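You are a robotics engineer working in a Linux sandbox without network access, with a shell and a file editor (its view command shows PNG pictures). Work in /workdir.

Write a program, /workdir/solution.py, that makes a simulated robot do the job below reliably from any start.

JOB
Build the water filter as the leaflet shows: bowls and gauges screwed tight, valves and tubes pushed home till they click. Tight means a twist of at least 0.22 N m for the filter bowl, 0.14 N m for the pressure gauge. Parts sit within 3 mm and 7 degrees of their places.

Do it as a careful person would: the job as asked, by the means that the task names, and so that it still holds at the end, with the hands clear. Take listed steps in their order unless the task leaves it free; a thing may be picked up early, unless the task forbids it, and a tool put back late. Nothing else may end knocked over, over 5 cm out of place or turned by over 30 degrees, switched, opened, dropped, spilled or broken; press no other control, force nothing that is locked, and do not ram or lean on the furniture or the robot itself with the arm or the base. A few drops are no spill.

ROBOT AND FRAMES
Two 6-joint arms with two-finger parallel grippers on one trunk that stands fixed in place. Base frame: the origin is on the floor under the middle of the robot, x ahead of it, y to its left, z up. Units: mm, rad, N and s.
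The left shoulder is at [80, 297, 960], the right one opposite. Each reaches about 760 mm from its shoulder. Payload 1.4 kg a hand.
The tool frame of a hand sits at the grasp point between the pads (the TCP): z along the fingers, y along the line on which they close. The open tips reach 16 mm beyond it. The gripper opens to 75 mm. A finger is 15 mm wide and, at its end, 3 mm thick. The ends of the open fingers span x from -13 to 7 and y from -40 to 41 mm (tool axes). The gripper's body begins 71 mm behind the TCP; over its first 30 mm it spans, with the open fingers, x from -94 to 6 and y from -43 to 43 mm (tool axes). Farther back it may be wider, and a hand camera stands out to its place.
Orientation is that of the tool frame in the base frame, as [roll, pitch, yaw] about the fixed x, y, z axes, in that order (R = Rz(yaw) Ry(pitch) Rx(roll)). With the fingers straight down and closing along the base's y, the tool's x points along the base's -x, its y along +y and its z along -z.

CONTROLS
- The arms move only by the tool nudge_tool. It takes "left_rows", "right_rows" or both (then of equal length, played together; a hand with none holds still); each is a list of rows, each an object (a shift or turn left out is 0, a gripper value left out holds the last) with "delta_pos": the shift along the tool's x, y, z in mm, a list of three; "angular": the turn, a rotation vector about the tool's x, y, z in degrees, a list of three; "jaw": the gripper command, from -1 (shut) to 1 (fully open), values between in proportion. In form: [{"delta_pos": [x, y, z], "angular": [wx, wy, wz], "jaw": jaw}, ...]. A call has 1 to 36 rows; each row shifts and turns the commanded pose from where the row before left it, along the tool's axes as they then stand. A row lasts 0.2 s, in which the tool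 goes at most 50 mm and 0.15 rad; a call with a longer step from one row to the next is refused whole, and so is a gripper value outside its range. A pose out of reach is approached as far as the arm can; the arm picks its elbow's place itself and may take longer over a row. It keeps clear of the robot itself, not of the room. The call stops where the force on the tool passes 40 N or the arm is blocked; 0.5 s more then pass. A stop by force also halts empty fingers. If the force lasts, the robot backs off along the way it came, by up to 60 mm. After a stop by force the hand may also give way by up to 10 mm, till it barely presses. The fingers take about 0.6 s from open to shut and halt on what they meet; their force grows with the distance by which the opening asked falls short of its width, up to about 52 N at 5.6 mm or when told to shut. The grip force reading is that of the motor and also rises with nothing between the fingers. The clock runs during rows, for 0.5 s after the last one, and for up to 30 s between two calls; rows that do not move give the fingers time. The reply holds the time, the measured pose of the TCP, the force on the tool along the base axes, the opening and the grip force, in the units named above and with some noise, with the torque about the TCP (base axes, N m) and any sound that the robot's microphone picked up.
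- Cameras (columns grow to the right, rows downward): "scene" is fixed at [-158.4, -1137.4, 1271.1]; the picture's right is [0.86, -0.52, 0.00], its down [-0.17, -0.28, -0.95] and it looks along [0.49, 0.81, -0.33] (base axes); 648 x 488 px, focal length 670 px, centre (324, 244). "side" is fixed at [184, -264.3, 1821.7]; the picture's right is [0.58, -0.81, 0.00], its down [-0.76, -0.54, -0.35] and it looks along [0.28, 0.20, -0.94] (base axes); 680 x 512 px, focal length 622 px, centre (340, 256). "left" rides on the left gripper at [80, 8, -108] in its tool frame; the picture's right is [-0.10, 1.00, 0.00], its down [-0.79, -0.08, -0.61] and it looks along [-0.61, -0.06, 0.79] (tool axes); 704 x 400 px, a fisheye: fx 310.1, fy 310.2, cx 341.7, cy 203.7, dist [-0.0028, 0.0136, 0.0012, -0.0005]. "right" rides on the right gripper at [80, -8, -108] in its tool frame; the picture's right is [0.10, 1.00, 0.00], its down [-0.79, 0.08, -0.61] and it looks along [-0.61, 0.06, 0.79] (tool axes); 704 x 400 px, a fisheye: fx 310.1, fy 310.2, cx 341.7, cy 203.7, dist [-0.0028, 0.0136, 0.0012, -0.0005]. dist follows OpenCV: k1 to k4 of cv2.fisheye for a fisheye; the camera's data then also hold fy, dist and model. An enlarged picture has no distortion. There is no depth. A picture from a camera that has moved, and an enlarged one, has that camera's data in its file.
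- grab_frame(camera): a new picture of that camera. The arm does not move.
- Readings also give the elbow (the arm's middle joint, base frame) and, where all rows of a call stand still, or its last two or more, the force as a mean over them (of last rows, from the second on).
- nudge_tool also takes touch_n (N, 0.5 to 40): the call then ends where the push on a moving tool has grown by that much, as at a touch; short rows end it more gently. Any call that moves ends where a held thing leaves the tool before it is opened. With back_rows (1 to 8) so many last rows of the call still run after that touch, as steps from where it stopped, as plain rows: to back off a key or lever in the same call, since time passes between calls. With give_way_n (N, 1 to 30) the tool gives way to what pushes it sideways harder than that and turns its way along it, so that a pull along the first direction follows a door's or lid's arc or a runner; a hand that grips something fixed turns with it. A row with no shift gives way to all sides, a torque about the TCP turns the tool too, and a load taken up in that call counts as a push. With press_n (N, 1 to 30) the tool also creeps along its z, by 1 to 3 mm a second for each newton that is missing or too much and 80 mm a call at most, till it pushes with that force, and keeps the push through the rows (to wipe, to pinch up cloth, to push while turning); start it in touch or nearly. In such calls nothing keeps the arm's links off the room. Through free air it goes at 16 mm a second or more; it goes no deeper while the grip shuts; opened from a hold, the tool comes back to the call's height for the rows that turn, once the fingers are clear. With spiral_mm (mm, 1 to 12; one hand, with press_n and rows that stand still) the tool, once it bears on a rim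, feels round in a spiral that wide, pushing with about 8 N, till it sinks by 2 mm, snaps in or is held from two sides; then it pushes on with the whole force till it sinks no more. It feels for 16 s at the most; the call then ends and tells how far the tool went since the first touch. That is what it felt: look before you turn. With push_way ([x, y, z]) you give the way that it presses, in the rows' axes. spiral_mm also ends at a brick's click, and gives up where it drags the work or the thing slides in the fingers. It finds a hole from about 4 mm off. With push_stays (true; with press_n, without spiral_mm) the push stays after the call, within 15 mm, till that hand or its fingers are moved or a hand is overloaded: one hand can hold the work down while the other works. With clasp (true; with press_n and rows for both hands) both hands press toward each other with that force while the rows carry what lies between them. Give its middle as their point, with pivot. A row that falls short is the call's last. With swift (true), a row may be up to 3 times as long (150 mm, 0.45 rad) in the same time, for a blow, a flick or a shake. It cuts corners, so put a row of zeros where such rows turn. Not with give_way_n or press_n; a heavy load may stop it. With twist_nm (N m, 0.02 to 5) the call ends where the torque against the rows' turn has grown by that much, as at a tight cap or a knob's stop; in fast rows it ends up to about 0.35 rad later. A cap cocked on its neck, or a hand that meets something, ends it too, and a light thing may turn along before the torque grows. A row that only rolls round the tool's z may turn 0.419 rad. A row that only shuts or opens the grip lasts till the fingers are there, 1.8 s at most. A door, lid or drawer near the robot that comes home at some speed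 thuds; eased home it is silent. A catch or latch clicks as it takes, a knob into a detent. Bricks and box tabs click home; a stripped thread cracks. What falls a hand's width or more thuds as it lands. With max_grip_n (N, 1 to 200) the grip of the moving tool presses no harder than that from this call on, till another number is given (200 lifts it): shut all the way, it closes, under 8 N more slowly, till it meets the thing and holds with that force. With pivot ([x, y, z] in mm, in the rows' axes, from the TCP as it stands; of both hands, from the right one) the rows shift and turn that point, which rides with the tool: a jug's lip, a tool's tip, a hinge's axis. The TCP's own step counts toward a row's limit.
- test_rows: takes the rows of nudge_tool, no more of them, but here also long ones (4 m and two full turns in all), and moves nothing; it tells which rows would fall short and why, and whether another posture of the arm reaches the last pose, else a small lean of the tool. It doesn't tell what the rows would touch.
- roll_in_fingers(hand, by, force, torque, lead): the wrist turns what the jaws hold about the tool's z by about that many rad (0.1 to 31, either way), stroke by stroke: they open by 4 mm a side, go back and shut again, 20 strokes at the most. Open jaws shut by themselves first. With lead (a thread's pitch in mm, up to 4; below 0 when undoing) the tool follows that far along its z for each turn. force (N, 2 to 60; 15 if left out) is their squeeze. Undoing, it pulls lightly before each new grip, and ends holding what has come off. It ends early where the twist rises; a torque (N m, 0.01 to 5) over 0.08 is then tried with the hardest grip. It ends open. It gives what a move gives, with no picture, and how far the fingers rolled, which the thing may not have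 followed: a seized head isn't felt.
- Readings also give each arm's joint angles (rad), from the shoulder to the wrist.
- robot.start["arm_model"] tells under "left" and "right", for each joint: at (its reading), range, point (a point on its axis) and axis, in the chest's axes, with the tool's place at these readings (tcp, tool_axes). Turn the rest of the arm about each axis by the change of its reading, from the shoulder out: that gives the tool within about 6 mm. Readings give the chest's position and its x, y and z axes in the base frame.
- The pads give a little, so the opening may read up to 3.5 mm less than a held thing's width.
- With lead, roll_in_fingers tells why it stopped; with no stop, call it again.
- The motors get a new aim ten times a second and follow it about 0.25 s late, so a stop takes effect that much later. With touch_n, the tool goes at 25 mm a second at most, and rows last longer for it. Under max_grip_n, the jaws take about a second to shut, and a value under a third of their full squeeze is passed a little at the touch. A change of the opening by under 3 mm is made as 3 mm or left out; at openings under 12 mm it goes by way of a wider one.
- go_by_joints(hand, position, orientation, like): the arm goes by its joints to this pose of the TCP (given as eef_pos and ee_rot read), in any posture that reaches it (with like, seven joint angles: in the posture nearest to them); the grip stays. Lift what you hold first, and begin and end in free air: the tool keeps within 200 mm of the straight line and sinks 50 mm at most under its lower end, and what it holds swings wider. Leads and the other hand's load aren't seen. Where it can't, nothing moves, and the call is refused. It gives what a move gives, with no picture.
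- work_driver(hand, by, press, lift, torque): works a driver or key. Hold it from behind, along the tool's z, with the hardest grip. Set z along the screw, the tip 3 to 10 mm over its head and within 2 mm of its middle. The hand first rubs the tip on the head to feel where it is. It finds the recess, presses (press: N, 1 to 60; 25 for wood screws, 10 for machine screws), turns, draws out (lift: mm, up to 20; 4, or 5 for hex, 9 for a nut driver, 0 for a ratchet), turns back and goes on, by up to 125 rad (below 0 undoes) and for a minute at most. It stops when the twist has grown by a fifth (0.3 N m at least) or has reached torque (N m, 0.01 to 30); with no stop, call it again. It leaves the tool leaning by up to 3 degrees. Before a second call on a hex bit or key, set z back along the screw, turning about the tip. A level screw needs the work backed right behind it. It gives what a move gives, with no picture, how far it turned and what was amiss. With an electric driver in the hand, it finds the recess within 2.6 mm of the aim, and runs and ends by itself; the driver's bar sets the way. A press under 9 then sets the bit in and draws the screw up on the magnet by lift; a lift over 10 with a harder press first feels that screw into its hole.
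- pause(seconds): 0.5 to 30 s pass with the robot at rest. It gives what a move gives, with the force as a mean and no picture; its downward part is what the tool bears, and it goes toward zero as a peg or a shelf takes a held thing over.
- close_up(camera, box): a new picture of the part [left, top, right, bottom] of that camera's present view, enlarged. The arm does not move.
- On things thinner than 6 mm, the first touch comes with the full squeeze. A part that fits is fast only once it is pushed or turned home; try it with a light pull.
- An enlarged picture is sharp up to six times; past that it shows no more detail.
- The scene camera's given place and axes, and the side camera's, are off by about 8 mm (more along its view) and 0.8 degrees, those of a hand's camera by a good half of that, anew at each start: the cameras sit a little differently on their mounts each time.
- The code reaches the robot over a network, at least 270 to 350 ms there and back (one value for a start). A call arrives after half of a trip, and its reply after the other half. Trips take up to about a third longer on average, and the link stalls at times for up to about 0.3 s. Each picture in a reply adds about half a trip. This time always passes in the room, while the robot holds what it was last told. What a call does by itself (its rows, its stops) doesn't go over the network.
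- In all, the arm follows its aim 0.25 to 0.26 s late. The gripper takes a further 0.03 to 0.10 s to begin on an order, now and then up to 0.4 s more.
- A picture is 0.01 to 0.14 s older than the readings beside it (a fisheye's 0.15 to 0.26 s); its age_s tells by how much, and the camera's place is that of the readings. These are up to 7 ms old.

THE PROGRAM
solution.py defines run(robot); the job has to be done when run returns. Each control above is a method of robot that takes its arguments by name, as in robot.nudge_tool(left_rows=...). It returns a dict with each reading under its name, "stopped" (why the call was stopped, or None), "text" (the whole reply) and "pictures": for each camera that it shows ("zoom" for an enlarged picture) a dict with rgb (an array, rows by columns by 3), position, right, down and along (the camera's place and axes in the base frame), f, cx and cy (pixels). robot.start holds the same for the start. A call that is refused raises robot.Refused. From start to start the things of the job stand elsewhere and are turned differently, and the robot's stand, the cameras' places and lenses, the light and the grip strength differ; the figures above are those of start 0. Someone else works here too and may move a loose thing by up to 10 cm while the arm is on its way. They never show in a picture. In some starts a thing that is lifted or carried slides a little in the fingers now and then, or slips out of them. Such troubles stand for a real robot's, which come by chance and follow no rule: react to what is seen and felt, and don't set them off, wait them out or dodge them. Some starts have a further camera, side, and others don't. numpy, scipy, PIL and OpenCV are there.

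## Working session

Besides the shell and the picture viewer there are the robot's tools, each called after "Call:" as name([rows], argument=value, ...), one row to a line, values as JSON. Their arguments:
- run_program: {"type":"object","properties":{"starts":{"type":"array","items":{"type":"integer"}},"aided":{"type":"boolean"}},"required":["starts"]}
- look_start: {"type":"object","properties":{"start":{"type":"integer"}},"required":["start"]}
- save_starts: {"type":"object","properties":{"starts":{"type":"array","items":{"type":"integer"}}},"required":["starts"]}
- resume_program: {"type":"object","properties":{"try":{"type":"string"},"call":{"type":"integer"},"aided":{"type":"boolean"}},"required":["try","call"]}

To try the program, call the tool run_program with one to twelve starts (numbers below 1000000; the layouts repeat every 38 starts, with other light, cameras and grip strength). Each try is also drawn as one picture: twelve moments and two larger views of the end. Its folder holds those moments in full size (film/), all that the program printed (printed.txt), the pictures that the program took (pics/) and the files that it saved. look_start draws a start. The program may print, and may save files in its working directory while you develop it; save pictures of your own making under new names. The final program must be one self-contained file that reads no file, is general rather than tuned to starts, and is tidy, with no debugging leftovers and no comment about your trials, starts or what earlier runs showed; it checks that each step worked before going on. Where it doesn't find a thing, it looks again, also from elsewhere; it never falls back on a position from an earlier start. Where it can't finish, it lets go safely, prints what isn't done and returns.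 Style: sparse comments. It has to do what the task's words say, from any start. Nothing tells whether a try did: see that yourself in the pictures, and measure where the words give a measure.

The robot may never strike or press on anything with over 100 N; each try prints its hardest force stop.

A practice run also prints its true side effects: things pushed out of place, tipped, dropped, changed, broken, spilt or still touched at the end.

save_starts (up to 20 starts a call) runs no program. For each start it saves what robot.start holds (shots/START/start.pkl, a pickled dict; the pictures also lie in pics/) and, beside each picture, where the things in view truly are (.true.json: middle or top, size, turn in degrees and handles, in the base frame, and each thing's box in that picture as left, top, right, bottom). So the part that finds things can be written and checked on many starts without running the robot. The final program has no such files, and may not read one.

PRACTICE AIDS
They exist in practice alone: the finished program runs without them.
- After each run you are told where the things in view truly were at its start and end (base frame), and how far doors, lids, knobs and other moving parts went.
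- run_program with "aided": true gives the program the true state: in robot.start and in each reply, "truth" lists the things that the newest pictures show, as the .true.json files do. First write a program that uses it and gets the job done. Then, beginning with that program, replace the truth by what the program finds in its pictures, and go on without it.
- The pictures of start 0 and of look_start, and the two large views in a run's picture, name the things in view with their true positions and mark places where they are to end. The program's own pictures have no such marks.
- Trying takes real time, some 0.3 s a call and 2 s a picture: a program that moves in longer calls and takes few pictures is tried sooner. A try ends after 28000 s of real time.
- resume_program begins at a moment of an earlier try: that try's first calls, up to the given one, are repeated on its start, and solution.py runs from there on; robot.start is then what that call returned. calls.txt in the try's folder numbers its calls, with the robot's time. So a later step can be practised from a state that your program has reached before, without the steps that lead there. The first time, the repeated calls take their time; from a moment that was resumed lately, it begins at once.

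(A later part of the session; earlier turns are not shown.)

View /workdir/runs/081_start30/film.png

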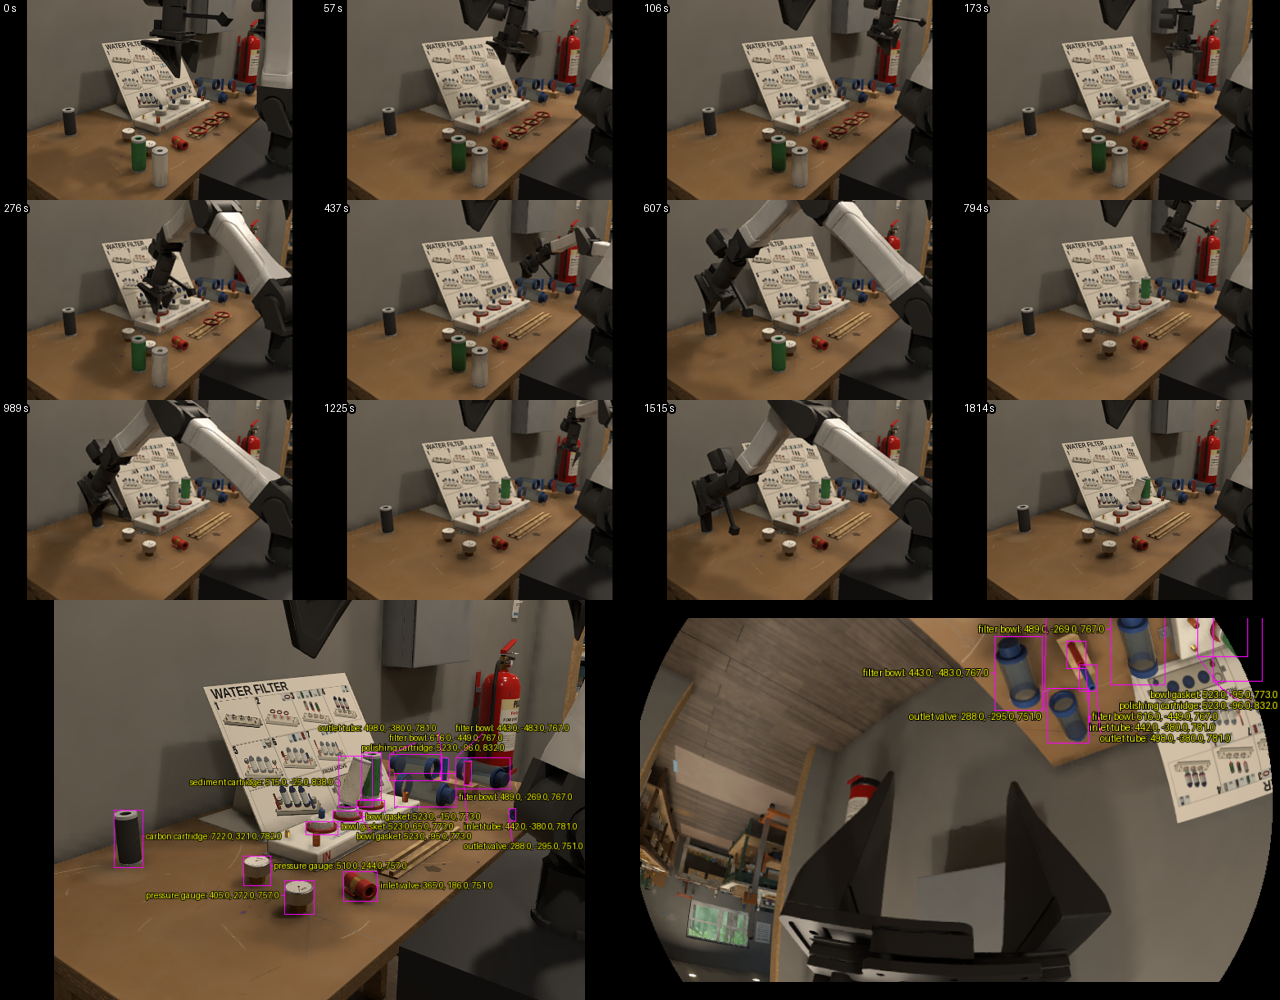

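```bash
cd /workdir; cp solution.py bak/solution_081.py; cp -r dev bak/dev_l 2>/dev/null; ls runs/081_start30/pics | wc -l; ls runs/081_start30/pics | head -20; cat dev/hooks.py; cat dev/res.sh
```

```text
590
000_left.json
000_left.png
000_right.json
000_right.png
000_scene.json
000_scene.png
000_side.json
000_side.png
004_zoom.json
004_zoom.png
006_zoom.json
006_zoom.png
009_zoom.json
009_zoom.png
011_zoom.json
011_zoom.png
014_zoom.json
014_zoom.png
016_zoom.json
016_zoom.png
import dv, os, time, pickle, functools
from dv import *
class S: out=None; n=0; calls=0; t0=time.time(); sim=0; truth=None; M=None; pic=None; fits=[]; quiet=False; lastview=None; bench=None
def say(*a): print(f'[{S.calls:4d} {time.time()-S.t0:5.0f}s]',*a,flush=True,file=S.out)
def d6(d): return (np.asarray(d)/[1,1,1,DEG,DEG,DEG]).round(1)
S.known=[]; S.active=None; S.troubles=[]; S.cap=12; S.same=5
def watch():
    if S.M is None or S.bench is None: return
    p=S.active; here=None
    if p is not None:
        a=next((a for a in S.bench.arms if a.load and a.load[0] is p),None)
        here=apply(a.T@a.load[1] if a else p.T if p.T is not None else p.home,p.middle)
    for t in S.truth:
        c=np.array(t['centre'])-S.M
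        old=min((k for k in S.known if k[0]==t['name']),key=lambda k:norm(k[1]-c),default=None)
        if old is not None and norm(old[1]-c)>30: old=None
        if here is not None and p.kind.name in t['name'] and norm(c-here)<35:
            S.known=[k for k in S.known if k is not old]; continue
        if old is None: S.known.append([t['name'],c,t['yaw'],t.get('tilt',0)]); continue
        dy=(t['yaw']-old[2]+180)%360-180
        if norm(old[1]-c)>1.9 or abs(dy)>1.5 or abs(t.get('tilt',0)-old[3])>2:
            say('   NUDGED',t['name'],old[1],'by',c-old[1],'yaw',dy,'tilt',t.get('tilt')); old[1:]=c,t['yaw'],t.get('tilt',0)
class Spy:
    def __init__(s,robot):
        S.out=open('log.txt','a'); s.r=robot; s.start=robot.start; s.Refused=robot.Refused; os.makedirs('rec',exist_ok=True); s.took(robot.start)
    def took(s,r):
        if 'truth' in r:
            S.truth=r['truth']
            g=[t['centre'] for t in r['truth'] if 'gasket' in t['name']]
            if S.M is None and len(g)==3: S.M=np.mean(g,0)*[1,1,0]+[150,0,740]
            watch()
    def __getattr__(s,name):
        def call(**kw):
            r=getattr(s.r,name)(**kw); S.calls+=1; s.took(r)
            if r.get('stopped'): say('   STOP',name,str(r['stopped'])[:200])
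            snd=[l for l in r.get('text','').splitlines() if l and not l.startswith(('left','right','time','chest','stop')) and name!='close_up']
            if snd: say('   TEXT',snd,{k:v for k,v in r.items() if not k.startswith(('left','right','time','chest','text','pictures','truth','stopped'))})
            S.last=r
            if name=='close_up': S.pic=r['pictures']['zoom']
            return r
        return call
@(lambda f:(setattr(Arm,'play',(lambda old:lambda *a,**k:f(old,*a,**k))(Arm.play)),f)[1])
def _trace(old,a,path,gap=None,free=True,**k):
    T0=a.T
    try: return old(a,path,gap,free,**k)
    finally:
        T=a.T; G=a.frames(path[-1])[-1]; b=S.bench; who=sys._getframe(2).f_code.co_name
        fr=sys._getframe(2); names=[]
        while fr and len(names)<3:
            if '/p' in fr.f_code.co_filename[-20:]: names.append(fr.f_code.co_name)
            fr=fr.f_back
        room=clearance(*a.balls(a.q[None]),b.bodies(S.active),-10)[0] if b else 0
        with open('trace.txt','a') as f: print(S.calls,a.name[0],'<'.join(names),len(path),'at',T[:3,3].round(1),'moved',d6(between(T0,T)),'short',d6(between(T,G)),rel(a),'room %.1f'%room,'q',a.q.round(2),file=f)
def flush():
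    if S.lastview is None: return
    v,meta=S.lastview; S.lastview=None
    meta['fits']=S.fits; S.fits=[]; meta['T1']=v.T; meta['balance']=v.balance
    pickle.dump(meta,open(f'rec/{meta["n"]:04d}.pkl','wb'))
def hook(cls,name):
    def deco(f):
        old=getattr(cls,name); setattr(cls,name,lambda *a,**k: f(old,*a,**k)); return f
    return deco
@hook(Arm,'look')
def _(old,arm,*a,**k):
    flush(); v=old(arm,*a,**k); p=S.pic
    S.lastview=v,dict(n=S.calls,pic={k:x for k,x in p.items() if k!='rgb'},jpg=cv2.imencode('.jpg',p['rgb'][:,:,::-1],[cv2.IMWRITE_JPEG_QUALITY,96,cv2.IMWRITE_JPEG_SAMPLING_FACTOR,cv2.IMWRITE_JPEG_SAMPLING_FACTOR_444])[1],
        T0=v.T,hand=arm.name,tool=arm.T,gap=arm.gap,truth=S.truth,M=S.M,q=arm.q,x=arm.x,P=arm.P,parts=[(q.kind.name,q.T,q.fitted) for q in S.bench.parts] if S.bench else None)
    return v
@hook(View,'fit')
def _(old,v,bodies,others,pivot,prior,*a,**k):
    F=old(v,bodies,others,pivot,prior,*a,**k)
    P,s,pa,pb=v.edges([b.at(motion(F.step,pivot)@b.T) for b in bodies],others)
    name=next((k.name for k in KINDS if k.solids is bodies[0].solids),'manifold' if bodies[0].solids is MANIFOLD.solids else 'other')
    if len(P):
        off,like,n=v.offsets(P,s,pa,pb,3); S.fits.append((name,F.share,F.count,v.pixel(P).astype(np.float32),(abs(off)<1.3+v.f/1500)&(like>0.35)))
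    if not S.quiet: say(f'      fit {name} share {F.share:.2f} n {F.count} step',d6(F.step),'sd',d6(np.sqrt(np.diag(prior))),f'f {v.f:.0f}')
    return F
KINDS=[GASKET,BOWL,GAUGE,*CARTRIDGES,*VALVES,*TUBES]
def compare(part):
    if S.truth is None or S.M is None or part.T is None: return ''
    c=apply(part.T,[0,0,part.kind.height/2]); ts=[t for t in S.truth if part.kind.name in t['name']]
    if not ts: return 'no truth'
    t=min(ts,key=lambda t:norm(np.array(t['centre'])-S.M-c))
    return f"err {(c-(np.array(t['centre'])-S.M)).round(1)} yaw {np.arctan2(part.T[1,2],part.T[0,2])/DEG:.0f}/{t['yaw']} tilt {np.arccos(np.clip(part.T[2,2],-1,1))/DEG:.1f}/{t['tilt']}"
@hook(Bench,'see')
def _(old,b,arm,view,part,*a,**k):
    r=old(b,arm,view,part,*a,**k); say('   see',part.kind.name,r,(part.centre.round(1),compare(part)) if r else ''); return r
@hook(Bench,'__init__')
def _(old,b,*a): old(b,*a); S.bench=b
@hook(Bench,'route')
def _(old,b,*a):
    t=time.time(); r=old(b,*a)
    if time.time()-t>3: say('   route',len(r),f'{time.time()-t:.1f}s')
    return r
def state(arm): return ' '.join(f'{n} {(arm.x[s]/([1,1,1,DEG,DEG,DEG] if n in("base","mount") else DEG)).round(2)}' for n,s in dict(base=BASE,off=OFFSET,sag=SAG,lash=LASH,mount=MOUNT).items())
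import io
REG=[*KINDS,*[k.solids for k in KINDS],*[k.hull for k in KINDS],MANIFOLD,LEAFLET.solids,LEAFLET.hull,RACK.solids,HOLDER.solids]
def save(b):
    class P(pickle.Pickler):
        def persistent_id(s,o):
            if isinstance(o,Spy): return -1
            return next((i for i,r in enumerate(REG) if r is o),None) if isinstance(o,(list,Body)) else None
    for a in b.arms: a.reply={k:v for k,v in a.reply.items() if k!='pictures'}
    with open(f'state{S.calls:04d}.pkl','wb') as f: P(f).dump((b,S.calls,S.M))
def restore(path,robot=None):
    class U(pickle.Unpickler):
        def persistent_load(s,i): return robot if i==-1 else REG[i]
    b,S.calls,S.M=U(open(path,'rb')).load(); S.bench=b
    for p in b.parts:
        Body.__init__(p,p.kind.solids,p.T,p.kind.hull)
        if not hasattr(p,'home'): p.home=p.kind.rests[0]
        if not hasattr(p,'fast'): p.fast=False
        if not hasattr(p,'fallen'): p.fallen=False
        if not hasattr(p,'taken'): p.taken=p.gripped
    for a in b.arms:
        if not hasattr(a,'snags'): a.snags=[]
        if not hasattr(a,'drift'): a.drift=0.0
        if not hasattr(a,'skews'): a.skews=[]
        if not hasattr(a,'borne'): a.borne=a.squeeze=0
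    for s in sum(getattr(b,'steps',[]),[]):
        if not hasattr(s,'strokes'): s.strokes,s.begun=[],s.part
    if not hasattr(b,'surveyed'):
        b.surveyed=True; b.steps=steps()
        for a in b.arms: a.clicks=0
        for st in b.steps:
            for s in st: s.part=next((p for p in b.parts if p.fitted and p.kind is s.kind and norm(p.T[:3,3]-s.T[:3,3])<9),None)
    return b

def resume(robot,run):
    spy=Spy(robot); b=restore(run if run.endswith('.pkl') else sorted(glob.glob(f'/workdir/runs/{run}*/state*.pkl'))[-1],spy)
    b.__class__=globals().get('Job',Hands); return b
def rel(arm):
    r=arm.reply; n=arm.name
    return f"F {np.round(r[n+'_contact_force'],1)} M {np.round(r[n+'_torque'],2)} gap {r[n+'_finger_gap']:.1f} grip {r[n+'_grasp_force']:.1f}"
def held(arm):
    p,G=arm.load; T=arm.T@G; q=Part(p.kind); q.T=T
    return f'held at {T[:3,3].round(1)} lean {(T[:2,2]/DEG).round(1)} '+compare(q)
def snap(arm,points):
    v=arm.look(points); return v

@hook(Arm,'grip')
def _(old,arm,*a,**k):
    r=old(arm,*a,**k); say('   grip',rel(arm)); return r
@hook(Arm,'settle')
def _(old,arm,goal,tol=1.0,point=(0,0,0),*a,**k):
    n=S.calls; r=old(arm,goal,tol,point,*a,**k)
    if S.calls>n and not S.quiet: say(f'      settle {S.calls-n} calls tol {tol} left',d6(between(arm.T@shift(*point),goal@shift(*point))))
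    return r
@hook(Hands,'see_held')
def _(old,b,arm,*a,**k):
    r=old(b,arm,*a,**k); say('   see_held',r,held(arm)); return r

def truth_of(b,arm,part):
    if S.truth is None: return ''
    c=part.centre if part.T is not None else apply(arm.T@arm.load[1],part.middle)
    ts=[t for t in S.truth if part.kind.name in t['name']]
    if not ts: return 'no truth'
    t=min(ts,key=lambda t:norm(np.array(t['centre'])-S.M-c)); return f"TRUE {np.array(t['centre'])-S.M} yaw {t['yaw']} tilt {t['tilt']}"

def old_state(b):
    for a in b.arms: a.x[2]+=1.0
    for p in b.parts:
        if p.T is not None: p.T=shift(z=1.0)@p.T
@hook(Planner,'plan')
def _(old,p,seat):
    t=time.time(); m=old(p,seat); k=p.kind
    say(f'plan {k.name} at {p.part.centre.round()} c{m.cost:.1f} {m.arm.name} h{k.levels[m.grip]:.0f} t{k.tilts[m.grip]/DEG:.0f} {m.heading/DEG:.0f}','seat' if m.last else f'rest {m.goal[:3,3].round()} {m.goal[2,2]:.0f}',f'{time.time()-t:.1f}s'); return m
@hook(Arm,'hop')
def _(old,arm,goal,point,back,**k):
    r=old(arm,goal,point,back,**k)
    if k or getattr(S,'hops',0): say('   peck' if k else '   hop',d6(between(goal@shift(*point),arm.T@shift(*point))),f'el {arm.q[2]:.2f}',rel(arm) if k else '')
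    return r
@hook(Hands,'lower')
def _(old,b,arm,goal,h,*a):
    r=old(b,arm,goal,h,*a); say(f'   lower to {h:.1f} got',(b.held(arm)[:3,3]-goal[:3,3]).round(1),rel(arm)); return r
@hook(Arm,'twist')
def _(old,arm,*a):
    r=old(arm,*a); say(f'   twist {r:.2f}',rel(arm)); return r
@hook(Job,'check')
def _(old,b,arm,seat,part,*a):
    r=old(b,arm,seat,part,*a); q=Part(part.kind); q.T=seat.T
    say('check',part.kind.name,r,None if part.T is None else d6(between(seat.T,part.T)),truth_of(b,arm,q),'want',apply(seat.T,[0,0,part.kind.height/2])); return r
@hook(Job,'fill')
def _(old,b,seat):
    try: return old(b,seat)
    finally: save(b)
def feet(name):
    return [(np.round(np.array(t['centre'][:2])-S.M[:2]).tolist(),t['foot_top_z'][0]-740,t['yaw'],t['tilt']) for t in S.truth if name in t['name'] and t['foot_top_z'][0]>760 and np.hypot(*(np.array(t['centre'][:2])-S.M[:2]))<200]

@hook(Job,'push')
def _(old,b,arm,f):
    r=old(b,arm,f); say('   push',f,'z %.1f'%b.held(arm)[2,3],rel(arm)); return r
@hook(Job,'attempt')
def _(old,b,work,*a):
    def w(*a):
        try: return work(*a)
        except Exception as t: say('TROUBLE',type(t).__name__,t); raise
    r=old(b,w,*a)
    if not r:
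        save(b); S.troubles.append(sum(bool(s.part) for st in b.steps for s in st))
        if len(S.troubles)>=S.cap or S.troubles.count(S.troubles[-1])>=S.same: say('ABORT'); raise Abort()
    return r
@hook(Job,'find_furniture')
def _(old,b):
    old(b); b.surveyed=True; say('surveyed; lost',[p.kind.name for p in b.lost()]); save(b)
@hook(Hands,'put_down')
def _(old,b,arm,T):
    p=arm.load[0]; old(b,arm,T); say('put',p.kind.name,p.centre.round(1)); save(b)
@hook(Job,'enter')
def _(old,b,arm,seat,goal):
    n=S.calls; save(b); old(b,arm,seat,goal); say('entered',seat.kind.name,S.calls-n,'calls')
def carry_on(b):
    try:
        for step in b.steps:
            for _, seat, _ in itertools.product(range(4), step, range(2)):
                if not seat.part: b.attempt(b.fill, seat)
            if not all(seat.part for seat in step): break
        b.attempt(b.park); say('LEFT',[s.kind.name for st in b.steps for s in st if not s.part])
    except Abort: pass
    finally: flush()
def whole(robot,upto=None):
    S.quiet=True
    if upto: old=dv.steps; dv.steps=lambda: old()[:upto] if isinstance(upto,int) else [old()[k] for k in upto]
    try: dv.run(Spy(robot)); say('LEFT',[s.kind.name for st in S.bench.steps for s in st if not s.part])
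    except Abort: pass
    finally: flush()

@hook(Hands,'take')
def _(old,b,arm,part,*a):
    S.active=part; return old(b,arm,part,*a)

@hook(Planner,'wrench')
def _(old,p,T):
    t=time.time(); a,g,s=old(p,T); say(f'wrench {a.name} z',g[:3,2].round(2),f'span {s/DEG:.0f} {time.time()-t:.1f}s'); return a,g,s

@hook(Job,'choose')
def _(old,b,seat):
    try: r=old(b,seat); S.none=0; return r
    except Trouble:
        S.none=getattr(S,'none',0)+1
        if S.none>=2: say('ABORT'); save(b); raise Abort()
        raise
@hook(Planner,'pinch')
def _(old,p,arm):
    t=time.time(); h=old(p,arm)
    if h:
        T=p.part.T@h[0]; say('pinch',p.kind.name,arm.name,'gap %d tilt %.0f incl %.0f el %.2f in part %s y %s %.0fs'%(h[1],np.arccos(-T[2,2])/DEG,np.arcsin(T[2,1])/DEG,arm.joints(T)[2],h[0][:3,3].round(),h[0][:3,1].round(2),time.time()-t))
    else: say('no pinch',p.kind.name,arm.name)
    return h
@hook(Planner,'drag')
def _(old,p,arm):
    r=old(p,arm); say('drag',r[:,:3,3].round().tolist()); return r
class Abort(Exception): pass
@hook(Job,'level_ring')
def _(old,b,arm,top):
    r=old(b,arm,top)
    if not r: say('   ironed',held(arm) if arm.load else None,rel(arm))
    return r
#!/bin/bash
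# res.sh RUN_startS CALL NSEATS : writes a stub that resumes and fills so many seats
cat > /workdir/solution.py <<G
import sys
sys.path.insert(0,'/workdir/dev')
from hooks import *
def run(robot):
    b=resume(robot,'/workdir/runs/$1/state$(printf %04d $2).pkl'); S.quiet=True
    left=[s for st in b.steps for s in st if not s.part][:$3]
    b.steps=[[s for s in st if s.part or s in left] for st in b.steps]
    carry_on(b)
G
```

```bash
cd /workdir; cat dev/p5_bench.py
```

```text
# ---------------------------------------------------------------- finding things and ways

STANDOFF, SPARE = 48.0, 13.0


def blobs(mask, least):
    _, _, stats, centres = cv2.connectedComponentsWithStats(mask.astype(np.uint8))
    return centres[1:][stats[1:, 4] >= least]


def corners(centre, radius):
    return centre + radius * np.vstack([np.eye(3), -np.eye(3)])


def manifold_guesses(view):
    """Poses of the manifold that three evenly spaced blue spots suggest."""
    spots, guesses = view.on_level(blobs(closeness(view.tint, PAINT['blue']) > 0.45, 6), 56.0)[:40], []
    for a, b in itertools.permutations(spots, 2):
        miss = norm(spots - (a + b) / 2).min()
        if 115 < norm(a - b) < 215 and miss < 8 and a[1] - b[1] > abs(a[0] - b[0]):
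            yaw = np.arctan2(b[0] - a[0], a[1] - b[1])
            guesses.append((miss + abs(norm(a - b) - 160) / 6, shift(*(a + b)[:2] / 2) @ rz(yaw) @ shift(-NECKS[1][0])))
    return [T for _, T in sorted(guesses, key=lambda g: g[0])[:8]]


def guesses(view, kind, rests, others, count, fallen):
    """The rest poses at which the picture's colours best suit this kind of part; a fallen one may lie on the manifold."""
    new = view.unexplained(others)
    maps = {p: cv2.GaussianBlur(closeness(view.tint, PAINT[p]) * new, (0, 0), 2) for p in {probe[-1] for probe in kind.probes}}
    anything = cv2.dilate(np.max(list(maps.values()), 0), np.ones((9, 9)))
    x, y = grid(np.arange(BENCH_X[0] - 5, BENCH_X[1] - 10, 5.0), np.arange(BENCH_Y[0] - 5, BENCH_Y[1] + 6, 5.0))
    z, poses, scores = level(x, y) * fallen, [], []
    for rest in rests:
        middle = apply(rest, [0, 0, kind.height / 2])
        p = np.c_[x, y, z] + middle
        uv = view.pixel(p)
        keep = view.shows(uv, 10) & (norm(p - view.T[:3, 3]) < 650)
        if kind is not GASKET:
            keep &= anything[tuple(np.clip(uv, 0, view.size - 1).astype(int).T[::-1])] > 0.4
        keep[keep] = clearance(p[keep, None], 0, others, -10) > 3
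        for yaw in np.arange(0, 360, 360 if abs(rest[2, 2]) > 0.7 else 10) * DEG * keep.any():
            T = rz(yaw) @ rest
            side = unit(np.cross(view.T[:3, 3] - p[keep], T[:3, 2]))
            toward, score = np.cross(T[:3, 2], side), 0
            for *at, ahead, aside, weight, paint in kind.probes:
                uv = view.pixel(p[keep] - middle + apply(T, at) + ahead * toward + aside * side)
                score += weight * view.shows(uv) * maps[paint][tuple(np.clip(uv, 0, view.size - 1).astype(int).T[::-1])]
            best = np.argsort(-score)[:300]
            poses += list(shift(x[keep][best], y[keep][best], z[keep][best]) @ T)
            scores += list(score[best] / sum(max(probe[-2], 0) for probe in kind.probes))
    chosen = []
    for k in np.argsort(scores)[::-1][:3000]:
        if scores[k] < 0.22 or len(chosen) == count:
            break
        here = apply(poses[k], kind.middle)
        if all(norm(apply(T, kind.middle) - here) > 0.6 * kind.radius for T in chosen):
            chosen.append(poses[k])
    return chosen


def looseness(part, T, mm):
    """How a resting part may be off: mostly along the bench, and turned if that shows."""
    spin, tilt = 0.01 if part.kind.round and abs(T[2, 2]) > 0.7 else min(1.5 * mm, 10), 0.3 + mm / 15
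    return spread([mm, mm, 0.4 + mm / 15], [tilt, tilt, spin])


def spun(prior, kind, T):
    """A round part's turn about its own axis does not show; a valve's may be a little off."""
    axis = np.outer(np.r_[0, 0, 0, T[:3, 2]], np.r_[0, 0, 0, T[:3, 2]])
    return (np.eye(6) - axis) @ prior @ (np.eye(6) - axis) + (not kind.round) * (3 * DEG) ** 2 * axis


def alike(kind, T, eye):
    """The rest poses that look much like T from the eye."""
    middle = apply(T, [0, 0, kind.height / 2])
    heading = np.arctan2(T[1, 2], T[0, 2])
    if kind is GASKET and not level(*middle[:2]):
        return [shift(*(eye + (middle - eye) * (eye[2] - r[2, 3] - 3) / (eye[2] - middle[2]))[:2]) @ r for r in kind.rests]
    if abs(T[2, 2]) > 0.7:
        return [T] if kind.round else list(T @ rz(HEADINGS[::4]))
    return [shift(*middle[:2], level(*middle[:2])) @ rz(heading + a) @ rest for rest in kind.rests if abs(rest[2, 2]) < 0.7
            for a in (0, np.pi)[:1 + (kind is BOWL)]]


def weigh(view, body, others, prior, clear=0.5):
    """Fits a body to the picture. Returns how well it is borne out (0 to 1), and the fit."""
    fit = view.fit([body], others, body.centre, prior)
    shown, colour = view.cover(body.at(motion(fit.step, body.centre) @ body.T), others)
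    return np.sqrt(fit.share * colour) * min(shown / clear, fit.count / 20, 1) - 0.005 * fit.strain, fit


class Bench:
    """What is known of the bench, and how the arms get about over it."""

    def __init__(self, robot):
        self.robot, self.rng = robot, np.random.default_rng(0)
        self.arms = [Arm(robot, 'left'), Arm(robot, 'right')]
        self.parts = [Part(k) for k in [GASKET] * 3 + [BOWL] * 3 + VALVES + TUBES + CARTRIDGES[::-1] + [GAUGE] * 2]
        self.leaflet = LEAFLET.at(shift(85))
        self.furniture = [MANIFOLD, self.leaflet]
        self.surveyed = False

    def bodies(self, *leave):
        return self.furniture + [p for p in self.parts if p.T is not None and p not in leave]

    def placed(self, kind):
        return [p for p in self.parts if p.kind is kind and p.T is not None]

    def obstacles(self, arm, *leave):
        other = self.arms[arm is self.arms[0]].frames(self.arms[arm is self.arms[0]].q)
        limbs = [Body([], other[-1], [box((-125, 105), (-65, 65), (-215, 16), 'any')]),
                 Body([], other[2], [Rod(60, 0, FORE + 40, 'any')])]
        return self.bodies(*leave) + limbs + [arm.stand, WALL]

    # ---- ways

    def room(self, arm, q, gap=None):
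        unseen = max([p.kind.height for p in self.lost()], default=0.0) if self.surveyed else 130.0
        return clearance(*arm.balls(q, gap, arm.load), self.obstacles(arm), unseen)

    def route(self, arm, goal, gap):
        """Joint waypoints to the goal that keep clear of everything; a load is carried low."""
        ends = np.array([arm.q, goal])
        tips, tight = arm.frames(ends)[-1][:, :3, 3], self.room(arm, ends, gap) - 1.5

        def clear(a, b):
            q = np.linspace(a, b, int(abs(b - a).max() / 0.04) + 2)
            need = (tight + 0.2 * norm(arm.frames(q)[-1][:, None, :3, 3] - tips)).min(1)
            return all((self.room(arm, q[k::3], gap) >= np.minimum(need[k::3], 22)).all() for k in range(min(3, len(q))))

        way = [goal] if clear(*ends) else self.detour(ends, clear)
        if arm.load:
            way = [q for a, b in zip([arm.q, *way], way) for q in np.linspace(a, b, int(abs(b - a).max() / 0.2) + 2)[1:]]
            for step, k in itertools.product((50, 50, 25, 25, 12), range(len(way) - 1)):
                q = arm.joints(shift(z=-step) @ arm.frames(way[k])[-1])
                if slack(q) > 0.1 and self.room(arm, q[None], gap)[0] > 24 and clear([arm.q, *way][k], q) and clear(q, way[k + 1]):
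                    way[k] = q
        return way

    def detour(self, ends, clear):
        for noise in (0.08, 0.25, 0.5) * 2:
            raised = np.c_[ends[:, 0], [[-0.25, 1.35, 1.3, 0, 0]] * 2]
            vias = ends + self.rng.uniform(0.1, 1, (24, 2, 1)) * (raised - ends) * self.rng.uniform(0.3, 1, (24, 2, 6))
            vias = np.clip(vias + self.rng.normal(0, noise, vias.shape), LOW + 0.1, HIGH - 0.1)
            near = [list(itertools.islice((v for v in sorted(vias[:, k], key=lambda v: norm(v - ends[k])) if clear(ends[k], v)), 8))
                    for k in (0, 1)]
            ways = [[a, ends[1]] for a in near[0]] + [[ends[0], b] for b in near[1]] + [[a, b] for a in near[0] for b in near[1]]
            for a, b in sorted(ways, key=lambda w: norm(np.diff([ends[0], *w, ends[1]], axis=0)).sum()):
                if clear(a, b):
                    return [a, b, ends[1]]
        raise Trouble('no free way')

    def travel(self, arm, goal, gap=None):
        """Moves to joint angles; the fingers take the given opening on the way."""
        way = self.route(arm, goal, None if gap is None else max(gap, arm.gap))
        if arm.follow(way, 11.0 if arm.load else 36.0, gap=gap):
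            raise Trouble('the arm met something on its way')

    def back_off(self, arm):
        """Takes an empty hand out of a tight place, each time by the roomiest straight way."""
        arm.relax(min(arm.gap + SPARE * (arm.squeeze > 3), OPEN))
        for _ in range(3):
            if self.room(arm, arm.q[None])[0] > 18:
                return
            back = -arm.T[:3, 2]
            ways = unit(np.vstack([back, Z, back + Z + self.rng.normal(0, 0.8, (40, 3))]))
            q = arm.joints(shift(*np.multiply.outer(ways.T, [6, 14, 26, 40])) @ arm.T)
            worth = self.room(arm, q).mean(1) + 3 * ways @ back + self.rng.normal(0, 0.5, len(ways)) - 99 * (slack(q).min(1) < 0.03)
            arm.follow(list(q[np.argmax(worth)]), 10.0)

    def rest_pose(self, arm):
        return np.array([0.75 * arm.side, -0.3, 1.6, 1.35, 0, 0])

    def use(self, arm):
        """Takes the other arm out of the way."""
        other = self.arms[arm is self.arms[0]]
        if abs(other.q - self.rest_pose(other)).max() > 0.1:
            self.travel(other, self.rest_pose(other))

    def face(self, arm, target, distance, whim=0.3):
        """Moves to a pose from which the camera has a free view of the target; whim makes it vary."""
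        self.use(arm)
        n, rand = 500, self.rng.uniform
        out = target - arm.base(arm.x)[:3, 3]
        T = aim(np.arctan2(out[1], out[0]) + rand(-1, 1, n), rand(-0.2, 1.0, n), rand(-1.2, 1.2, n))
        sight = (T @ arm.mount @ rx(rand(0.2, 0.5, n)))[:, :3, 2]
        eyes = target - sight * distance * rand(0.9, 1.3, (n, 1))
        T[:, :3, 3] = eyes - T[:, :3, :3] @ arm.mount[:3, 3]
        q = arm.joints(T)
        cost = 2 * sight[:, 2] + 0.15 * norm(q - arm.q) + norm(eyes - target) / distance + rand(0, whim, n)
        cost[(slack(q) < 0.15) | (sight[:, 2] > -0.4)] = np.inf
        for k in np.argsort(cost)[:min(60, np.isfinite(cost).sum())]:
            if self.room(arm, q[k:k + 1], OPEN)[0] > 24 and cast(eyes[k], sight[k:k + 1], self.bodies())[0] > norm(eyes[k] - target) - 70:
                return self.travel(arm, q[k])
        raise Trouble('no place to look from')

    # ---- seeing

    def fix(self, arm, view, pivot):
        """Corrects the arm's pose by what the picture shows of the manifold."""
        marks = [MANIFOLD] + [p for p in self.parts if p.fitted and p.kind in [BOWL, *VALVES]]
        others = [b for b in self.bodies() if b not in marks] + arm.own()
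        fit = view.fit(marks, others, pivot, 2 * arm.doubt(view, pivot) + spread(1, 0.2))
        if fit.share < 0.45 or fit.count < 25:
            return False
        arm.learn(view, pivot, fit, spread(0.25, 0.08))
        return True

    def around(self, arm, part, T):
        """What may hide the part or lie behind it; a tube stands in something."""
        foot = [STUMP.at(shift(*T[:2, 3]))] if part.kind in TUBES and T[2, 2] > 0.7 and T[2, 3] > 2 else []
        return self.bodies(part) + arm.own() + foot

    def see(self, arm, view, part, poses, least=0.5, clear=0.4):
        """Takes the best of these poses for the part, if the picture bears it out. A fallen part may lean on something."""
        fits = []
        for T, leaning in itertools.product(poses, range(1 + part.fallen)):
            pivot = apply(T, part.middle)
            noise = spun(spread(2 * part.doubt, 2 * part.doubt), part.kind, T) if leaning else looseness(part, T, part.doubt)
            prior = 2 * arm.doubt(view, pivot) + noise + spread(1.0, 0.5)
            worth, fit = weigh(view, part.at(T), self.around(arm, part, T), prior, clear)
            worth -= 0.08 * leaning
            if worth > least and all(norm(p.centre - pivot - fit.step[:3]) > 10 for p in self.placed(part.kind) if p is not part):
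                fits.append((worth * fit.count ** 0.3, fit, T, pivot, noise))
        if fits:
            _, fit, T, pivot, noise = max(fits, key=lambda f: f[0])
            part.T = motion(arm.learn(view, pivot, fit, noise + spread(0.5, 0.5)), pivot) @ T
            part.T = self.right_way(view, part, part.T, self.around(arm, part, T))
        return bool(fits)

    def vacant(self, p):
        inside = BENCH_X[0] - 12 < p[0] < BENCH_X[1] and abs(p[1]) < BENCH_Y[1] + 12
        return inside and all(body.gap(p) > -2 for body in self.bodies())

    def right_way(self, view, part, T, others):
        """Finds a valve's lever, and by it the upper end, toward which it reaches farther."""
        if part.kind.round:
            return T
        ways = T @ rz(HEADINGS)
        (count, found), down = np.transpose([view.agreement(part.at(way), others) for way in ways]), ways[:, 2, 0]
        likely = (3 + 0.025 * count[0]) * np.sum([HEADINGS == 0, down > 0.4], 0) - 999 * (down > 0.65) * (HEADINGS > 0)
        best = np.argmax(found - count / 2 + likely)
        if part.sure and best == 0:
            return T
        T = ways[best]
        ways = [T, T @ shift(z=part.kind.height) @ rx(np.pi)]
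        scores = [view.agreement(part.at(way), others)[1] + 4 * (way[2, 1] < -0.3 or way[2, 2] > 0.7) for way in ways]
        part.sure = abs(scores[0] - scores[1]) > 12
        return ways[np.argmax(scores)]

    def first_sight(self, arm):
        """Finds the manifold with this arm's camera, and the camera's colour balance."""
        view = arm.look(corners(np.zeros(3), 400))
        pixels = view.rgb[::4, ::4].reshape(-1, 3)
        bright = pixels[np.argsort(-pixels.min(1))[:len(pixels) // 25]]
        view.recolour(170 / np.median(bright, 0))
        fits = [(view.fit([MANIFOLD.at(T)], [LEAFLET.at(T @ shift(85))] + arm.own(), T[:3, 3], spread(18, 4)), T)
                for T in manifold_guesses(view)]
        fit, T = max(fits, key=lambda f: f[0].count * f[0].share, default=(Fit(), None))
        if fit.share < 0.5 or fit.count < 40:
            return False
        step, info = between(np.eye(4), motion(fit.step, T[:3, 3]) @ T), inv(spread(4, 1))
        arm.learn(view, np.zeros(3), Fit(step, info=info, pull=info @ step), spread(1, 0.2))
        uv = view.pixel([(-40, y, DECK) for y in range(-120, 121, 8)])
        arm.balance = view.balance * 182 / np.quantile(sample(view.rgb, uv[None])[0], 0.6, 0)
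        return True

    def see_fingers(self, arm, view):
        tool = copy.copy(view)
        tool.T, tool.ground = arm.eye(arm.x), 'any'
        H = arm.seeming(arm.eye, tool.T, np.zeros(3), arm.x)[1]
        fit = tool.fit([hand_body(arm.gap).at(np.eye(4))], [], np.zeros(3), 2 * H @ arm.P @ H.T + spread(0.7, 0.2))
        if fit.share > 0.5:
            arm.learn(tool, np.zeros(3), fit, spread(0.8, 1.0), arm.eye)
            view.T = arm.camera(arm.x)
        return fit.share > 0.5

    def calibrate(self, arm):
        self.use(arm)
        for heading, shoulder in [(-0.55, -0.3), (-0.3, -0.45), (-0.85, -0.4), (-0.5, 0.0), (0.0, -0.5)]:
            self.travel(arm, np.array([heading * arm.side, shoulder, 1.35 - shoulder, 1.4, 0, 0]), OPEN)
            if self.first_sight(arm):
                break
        else:
            raise Trouble('the manifold is not to be seen')
        fixes = fingers = 0
        for _ in range(14):
            with contextlib.suppress(Trouble):
                self.face(arm, np.array([0, self.rng.uniform(-60, 60), 30]), 300, 3.0)
            view = arm.look(np.vstack([corners(np.zeros(3), 130), corners(arm.T[:3, 3], 45)]))
            fingers += self.see_fingers(arm, view)
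            fixes += self.fix(arm, view, np.zeros(3))
            if fixes >= 6 and fingers >= 2:
                break
        if fixes < 4:
            raise Trouble('the manifold is not seen well enough')
        self.see_leaflet(arm, arm.look(np.array([(60, -260, 0), (60, 260, 0), (170, 0, 130)])))

    def search(self, arm, view, least, thorough):
        """Looks for the lost parts in a wide picture, and makes sure of each in an enlarged one."""
        eye = view.T[:3, 3]
        for kind in dict.fromkeys(p.kind for p in self.lost()):
            missing, found = sorted((p for p in self.lost() if p.kind is kind), key=lambda p: not p.fallen), []
            part, fallen = missing[0], missing[0].fallen
            usual = [r for r in kind.rests if fallen or any(abs(r[2, 2] - p.home[2, 2]) < 0.3 for p in missing)]
            for guess in guesses(view, kind, kind.rests if thorough else usual, self.bodies() + arm.own(), len(missing) + 2, fallen):
                for T in alike(kind, guess, eye) if kind is BOWL else [guess]:
                    pivot = apply(T, kind.middle)
                    prior = arm.doubt(view, pivot) + looseness(part, T, 7)
                    worth, fit = weigh(view, kind.at(T), self.around(arm, part, T), prior, least + 0.2)
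                    odd = 0.12 * all(abs(T[2, 2] - r[2, 2]) > 0.3 for r in usual)
                    found.append((worth - odd, least + odd, motion(fit.step * [1, 1, 0, 0, 0, 1], pivot) @ T))
            for worth, needed, T in sorted(found, key=lambda f: -f[0]):
                if missing and worth > least - 0.1 and self.vacant(apply(T, kind.middle)):
                    missing[0].doubt, missing[0].sure = 5.0, kind.round
                    closer = arm.look(corners(apply(T, kind.middle), 1.2 * kind.radius + 15))
                    if self.see(arm, closer, missing[0], alike(kind, T, eye), needed, least + 0.2):
                        missing.pop(0)

    def review(self, arm, view):
        """Forgets loose parts that should show plainly in the picture and do not."""
        for part in self.parts:
            if part.T is not None and not part.fitted and norm(part.centre - view.T[:3, 3]) < 420:
                others = self.around(arm, part, part.T)
                if view.cover(part, others)[0] > 0.8:
                    prior = 2 * arm.doubt(view, part.centre) + looseness(part, part.T, 5)
                    if weigh(view, part, others, prior)[0] < 0.3:
                        part.home, part.T = part.T, None

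    def lost(self):
        return [p for p in self.parts if p.T is None and not any(arm.load and arm.load[0] is p for arm in self.arms)]

    def survey(self):
        """Looks over the bench until every part is found."""
        places = np.array([(x, y * s, 20) for s in (1, -1) for x, y in ((-120, 110), (-130, 380), (110, 390))], float)
        if self.surveyed and self.lost():
            near = self.lost()[0].home[:3, 3]
            places = np.vstack([[*near[:2], 20], places[np.argsort(norm(places - near))]])
        for turn, place in itertools.product(range(4), places):
            if not self.lost():
                break
            arm = self.arms[int(place[1] < 0)]
            with contextlib.suppress(Trouble):
                self.face(arm, place, 360 - 30 * turn, 0.3 + turn)
                view = arm.look(corners(place, 220))
                self.review(arm, view)
                self.search(arm, view, max(0.62 - 0.05 * turn, 0.5), turn > 0)

    def find_furniture(self):
        """Places the rack under the gaskets and the holder round the tubes."""
        for body, kinds, across in ((RACK, [GASKET], 90), (HOLDER, TUBES, 0)):
            spots = [p.T[:3, 3] for p in self.parts if p.kind in kinds and p.T is not None and p.T[2, 3] > 2]
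            if len(spots) > 1:
                a, b = max(itertools.combinations(spots, 2), key=lambda ends: norm(ends[0] - ends[1]))
                self.furniture.append(body.at(shift(*(a + b)[:2] / 2) @ rz(np.arctan2(b[1] - a[1], b[0] - a[0]) + across * DEG)))

    def see_leaflet(self, arm, view):
        pivot = self.leaflet.T[:3, 3]
        fit = view.fit([self.leaflet], [MANIFOLD] + arm.own(), pivot, spread([6, 20, 0.3], [0.1, 0.1, 2]))
        if fit.share > 0.5 and fit.count > 25:
            self.leaflet.T = motion(fit.step * [1, 1, 0, 0, 0, 1], pivot) @ self.leaflet.T
```

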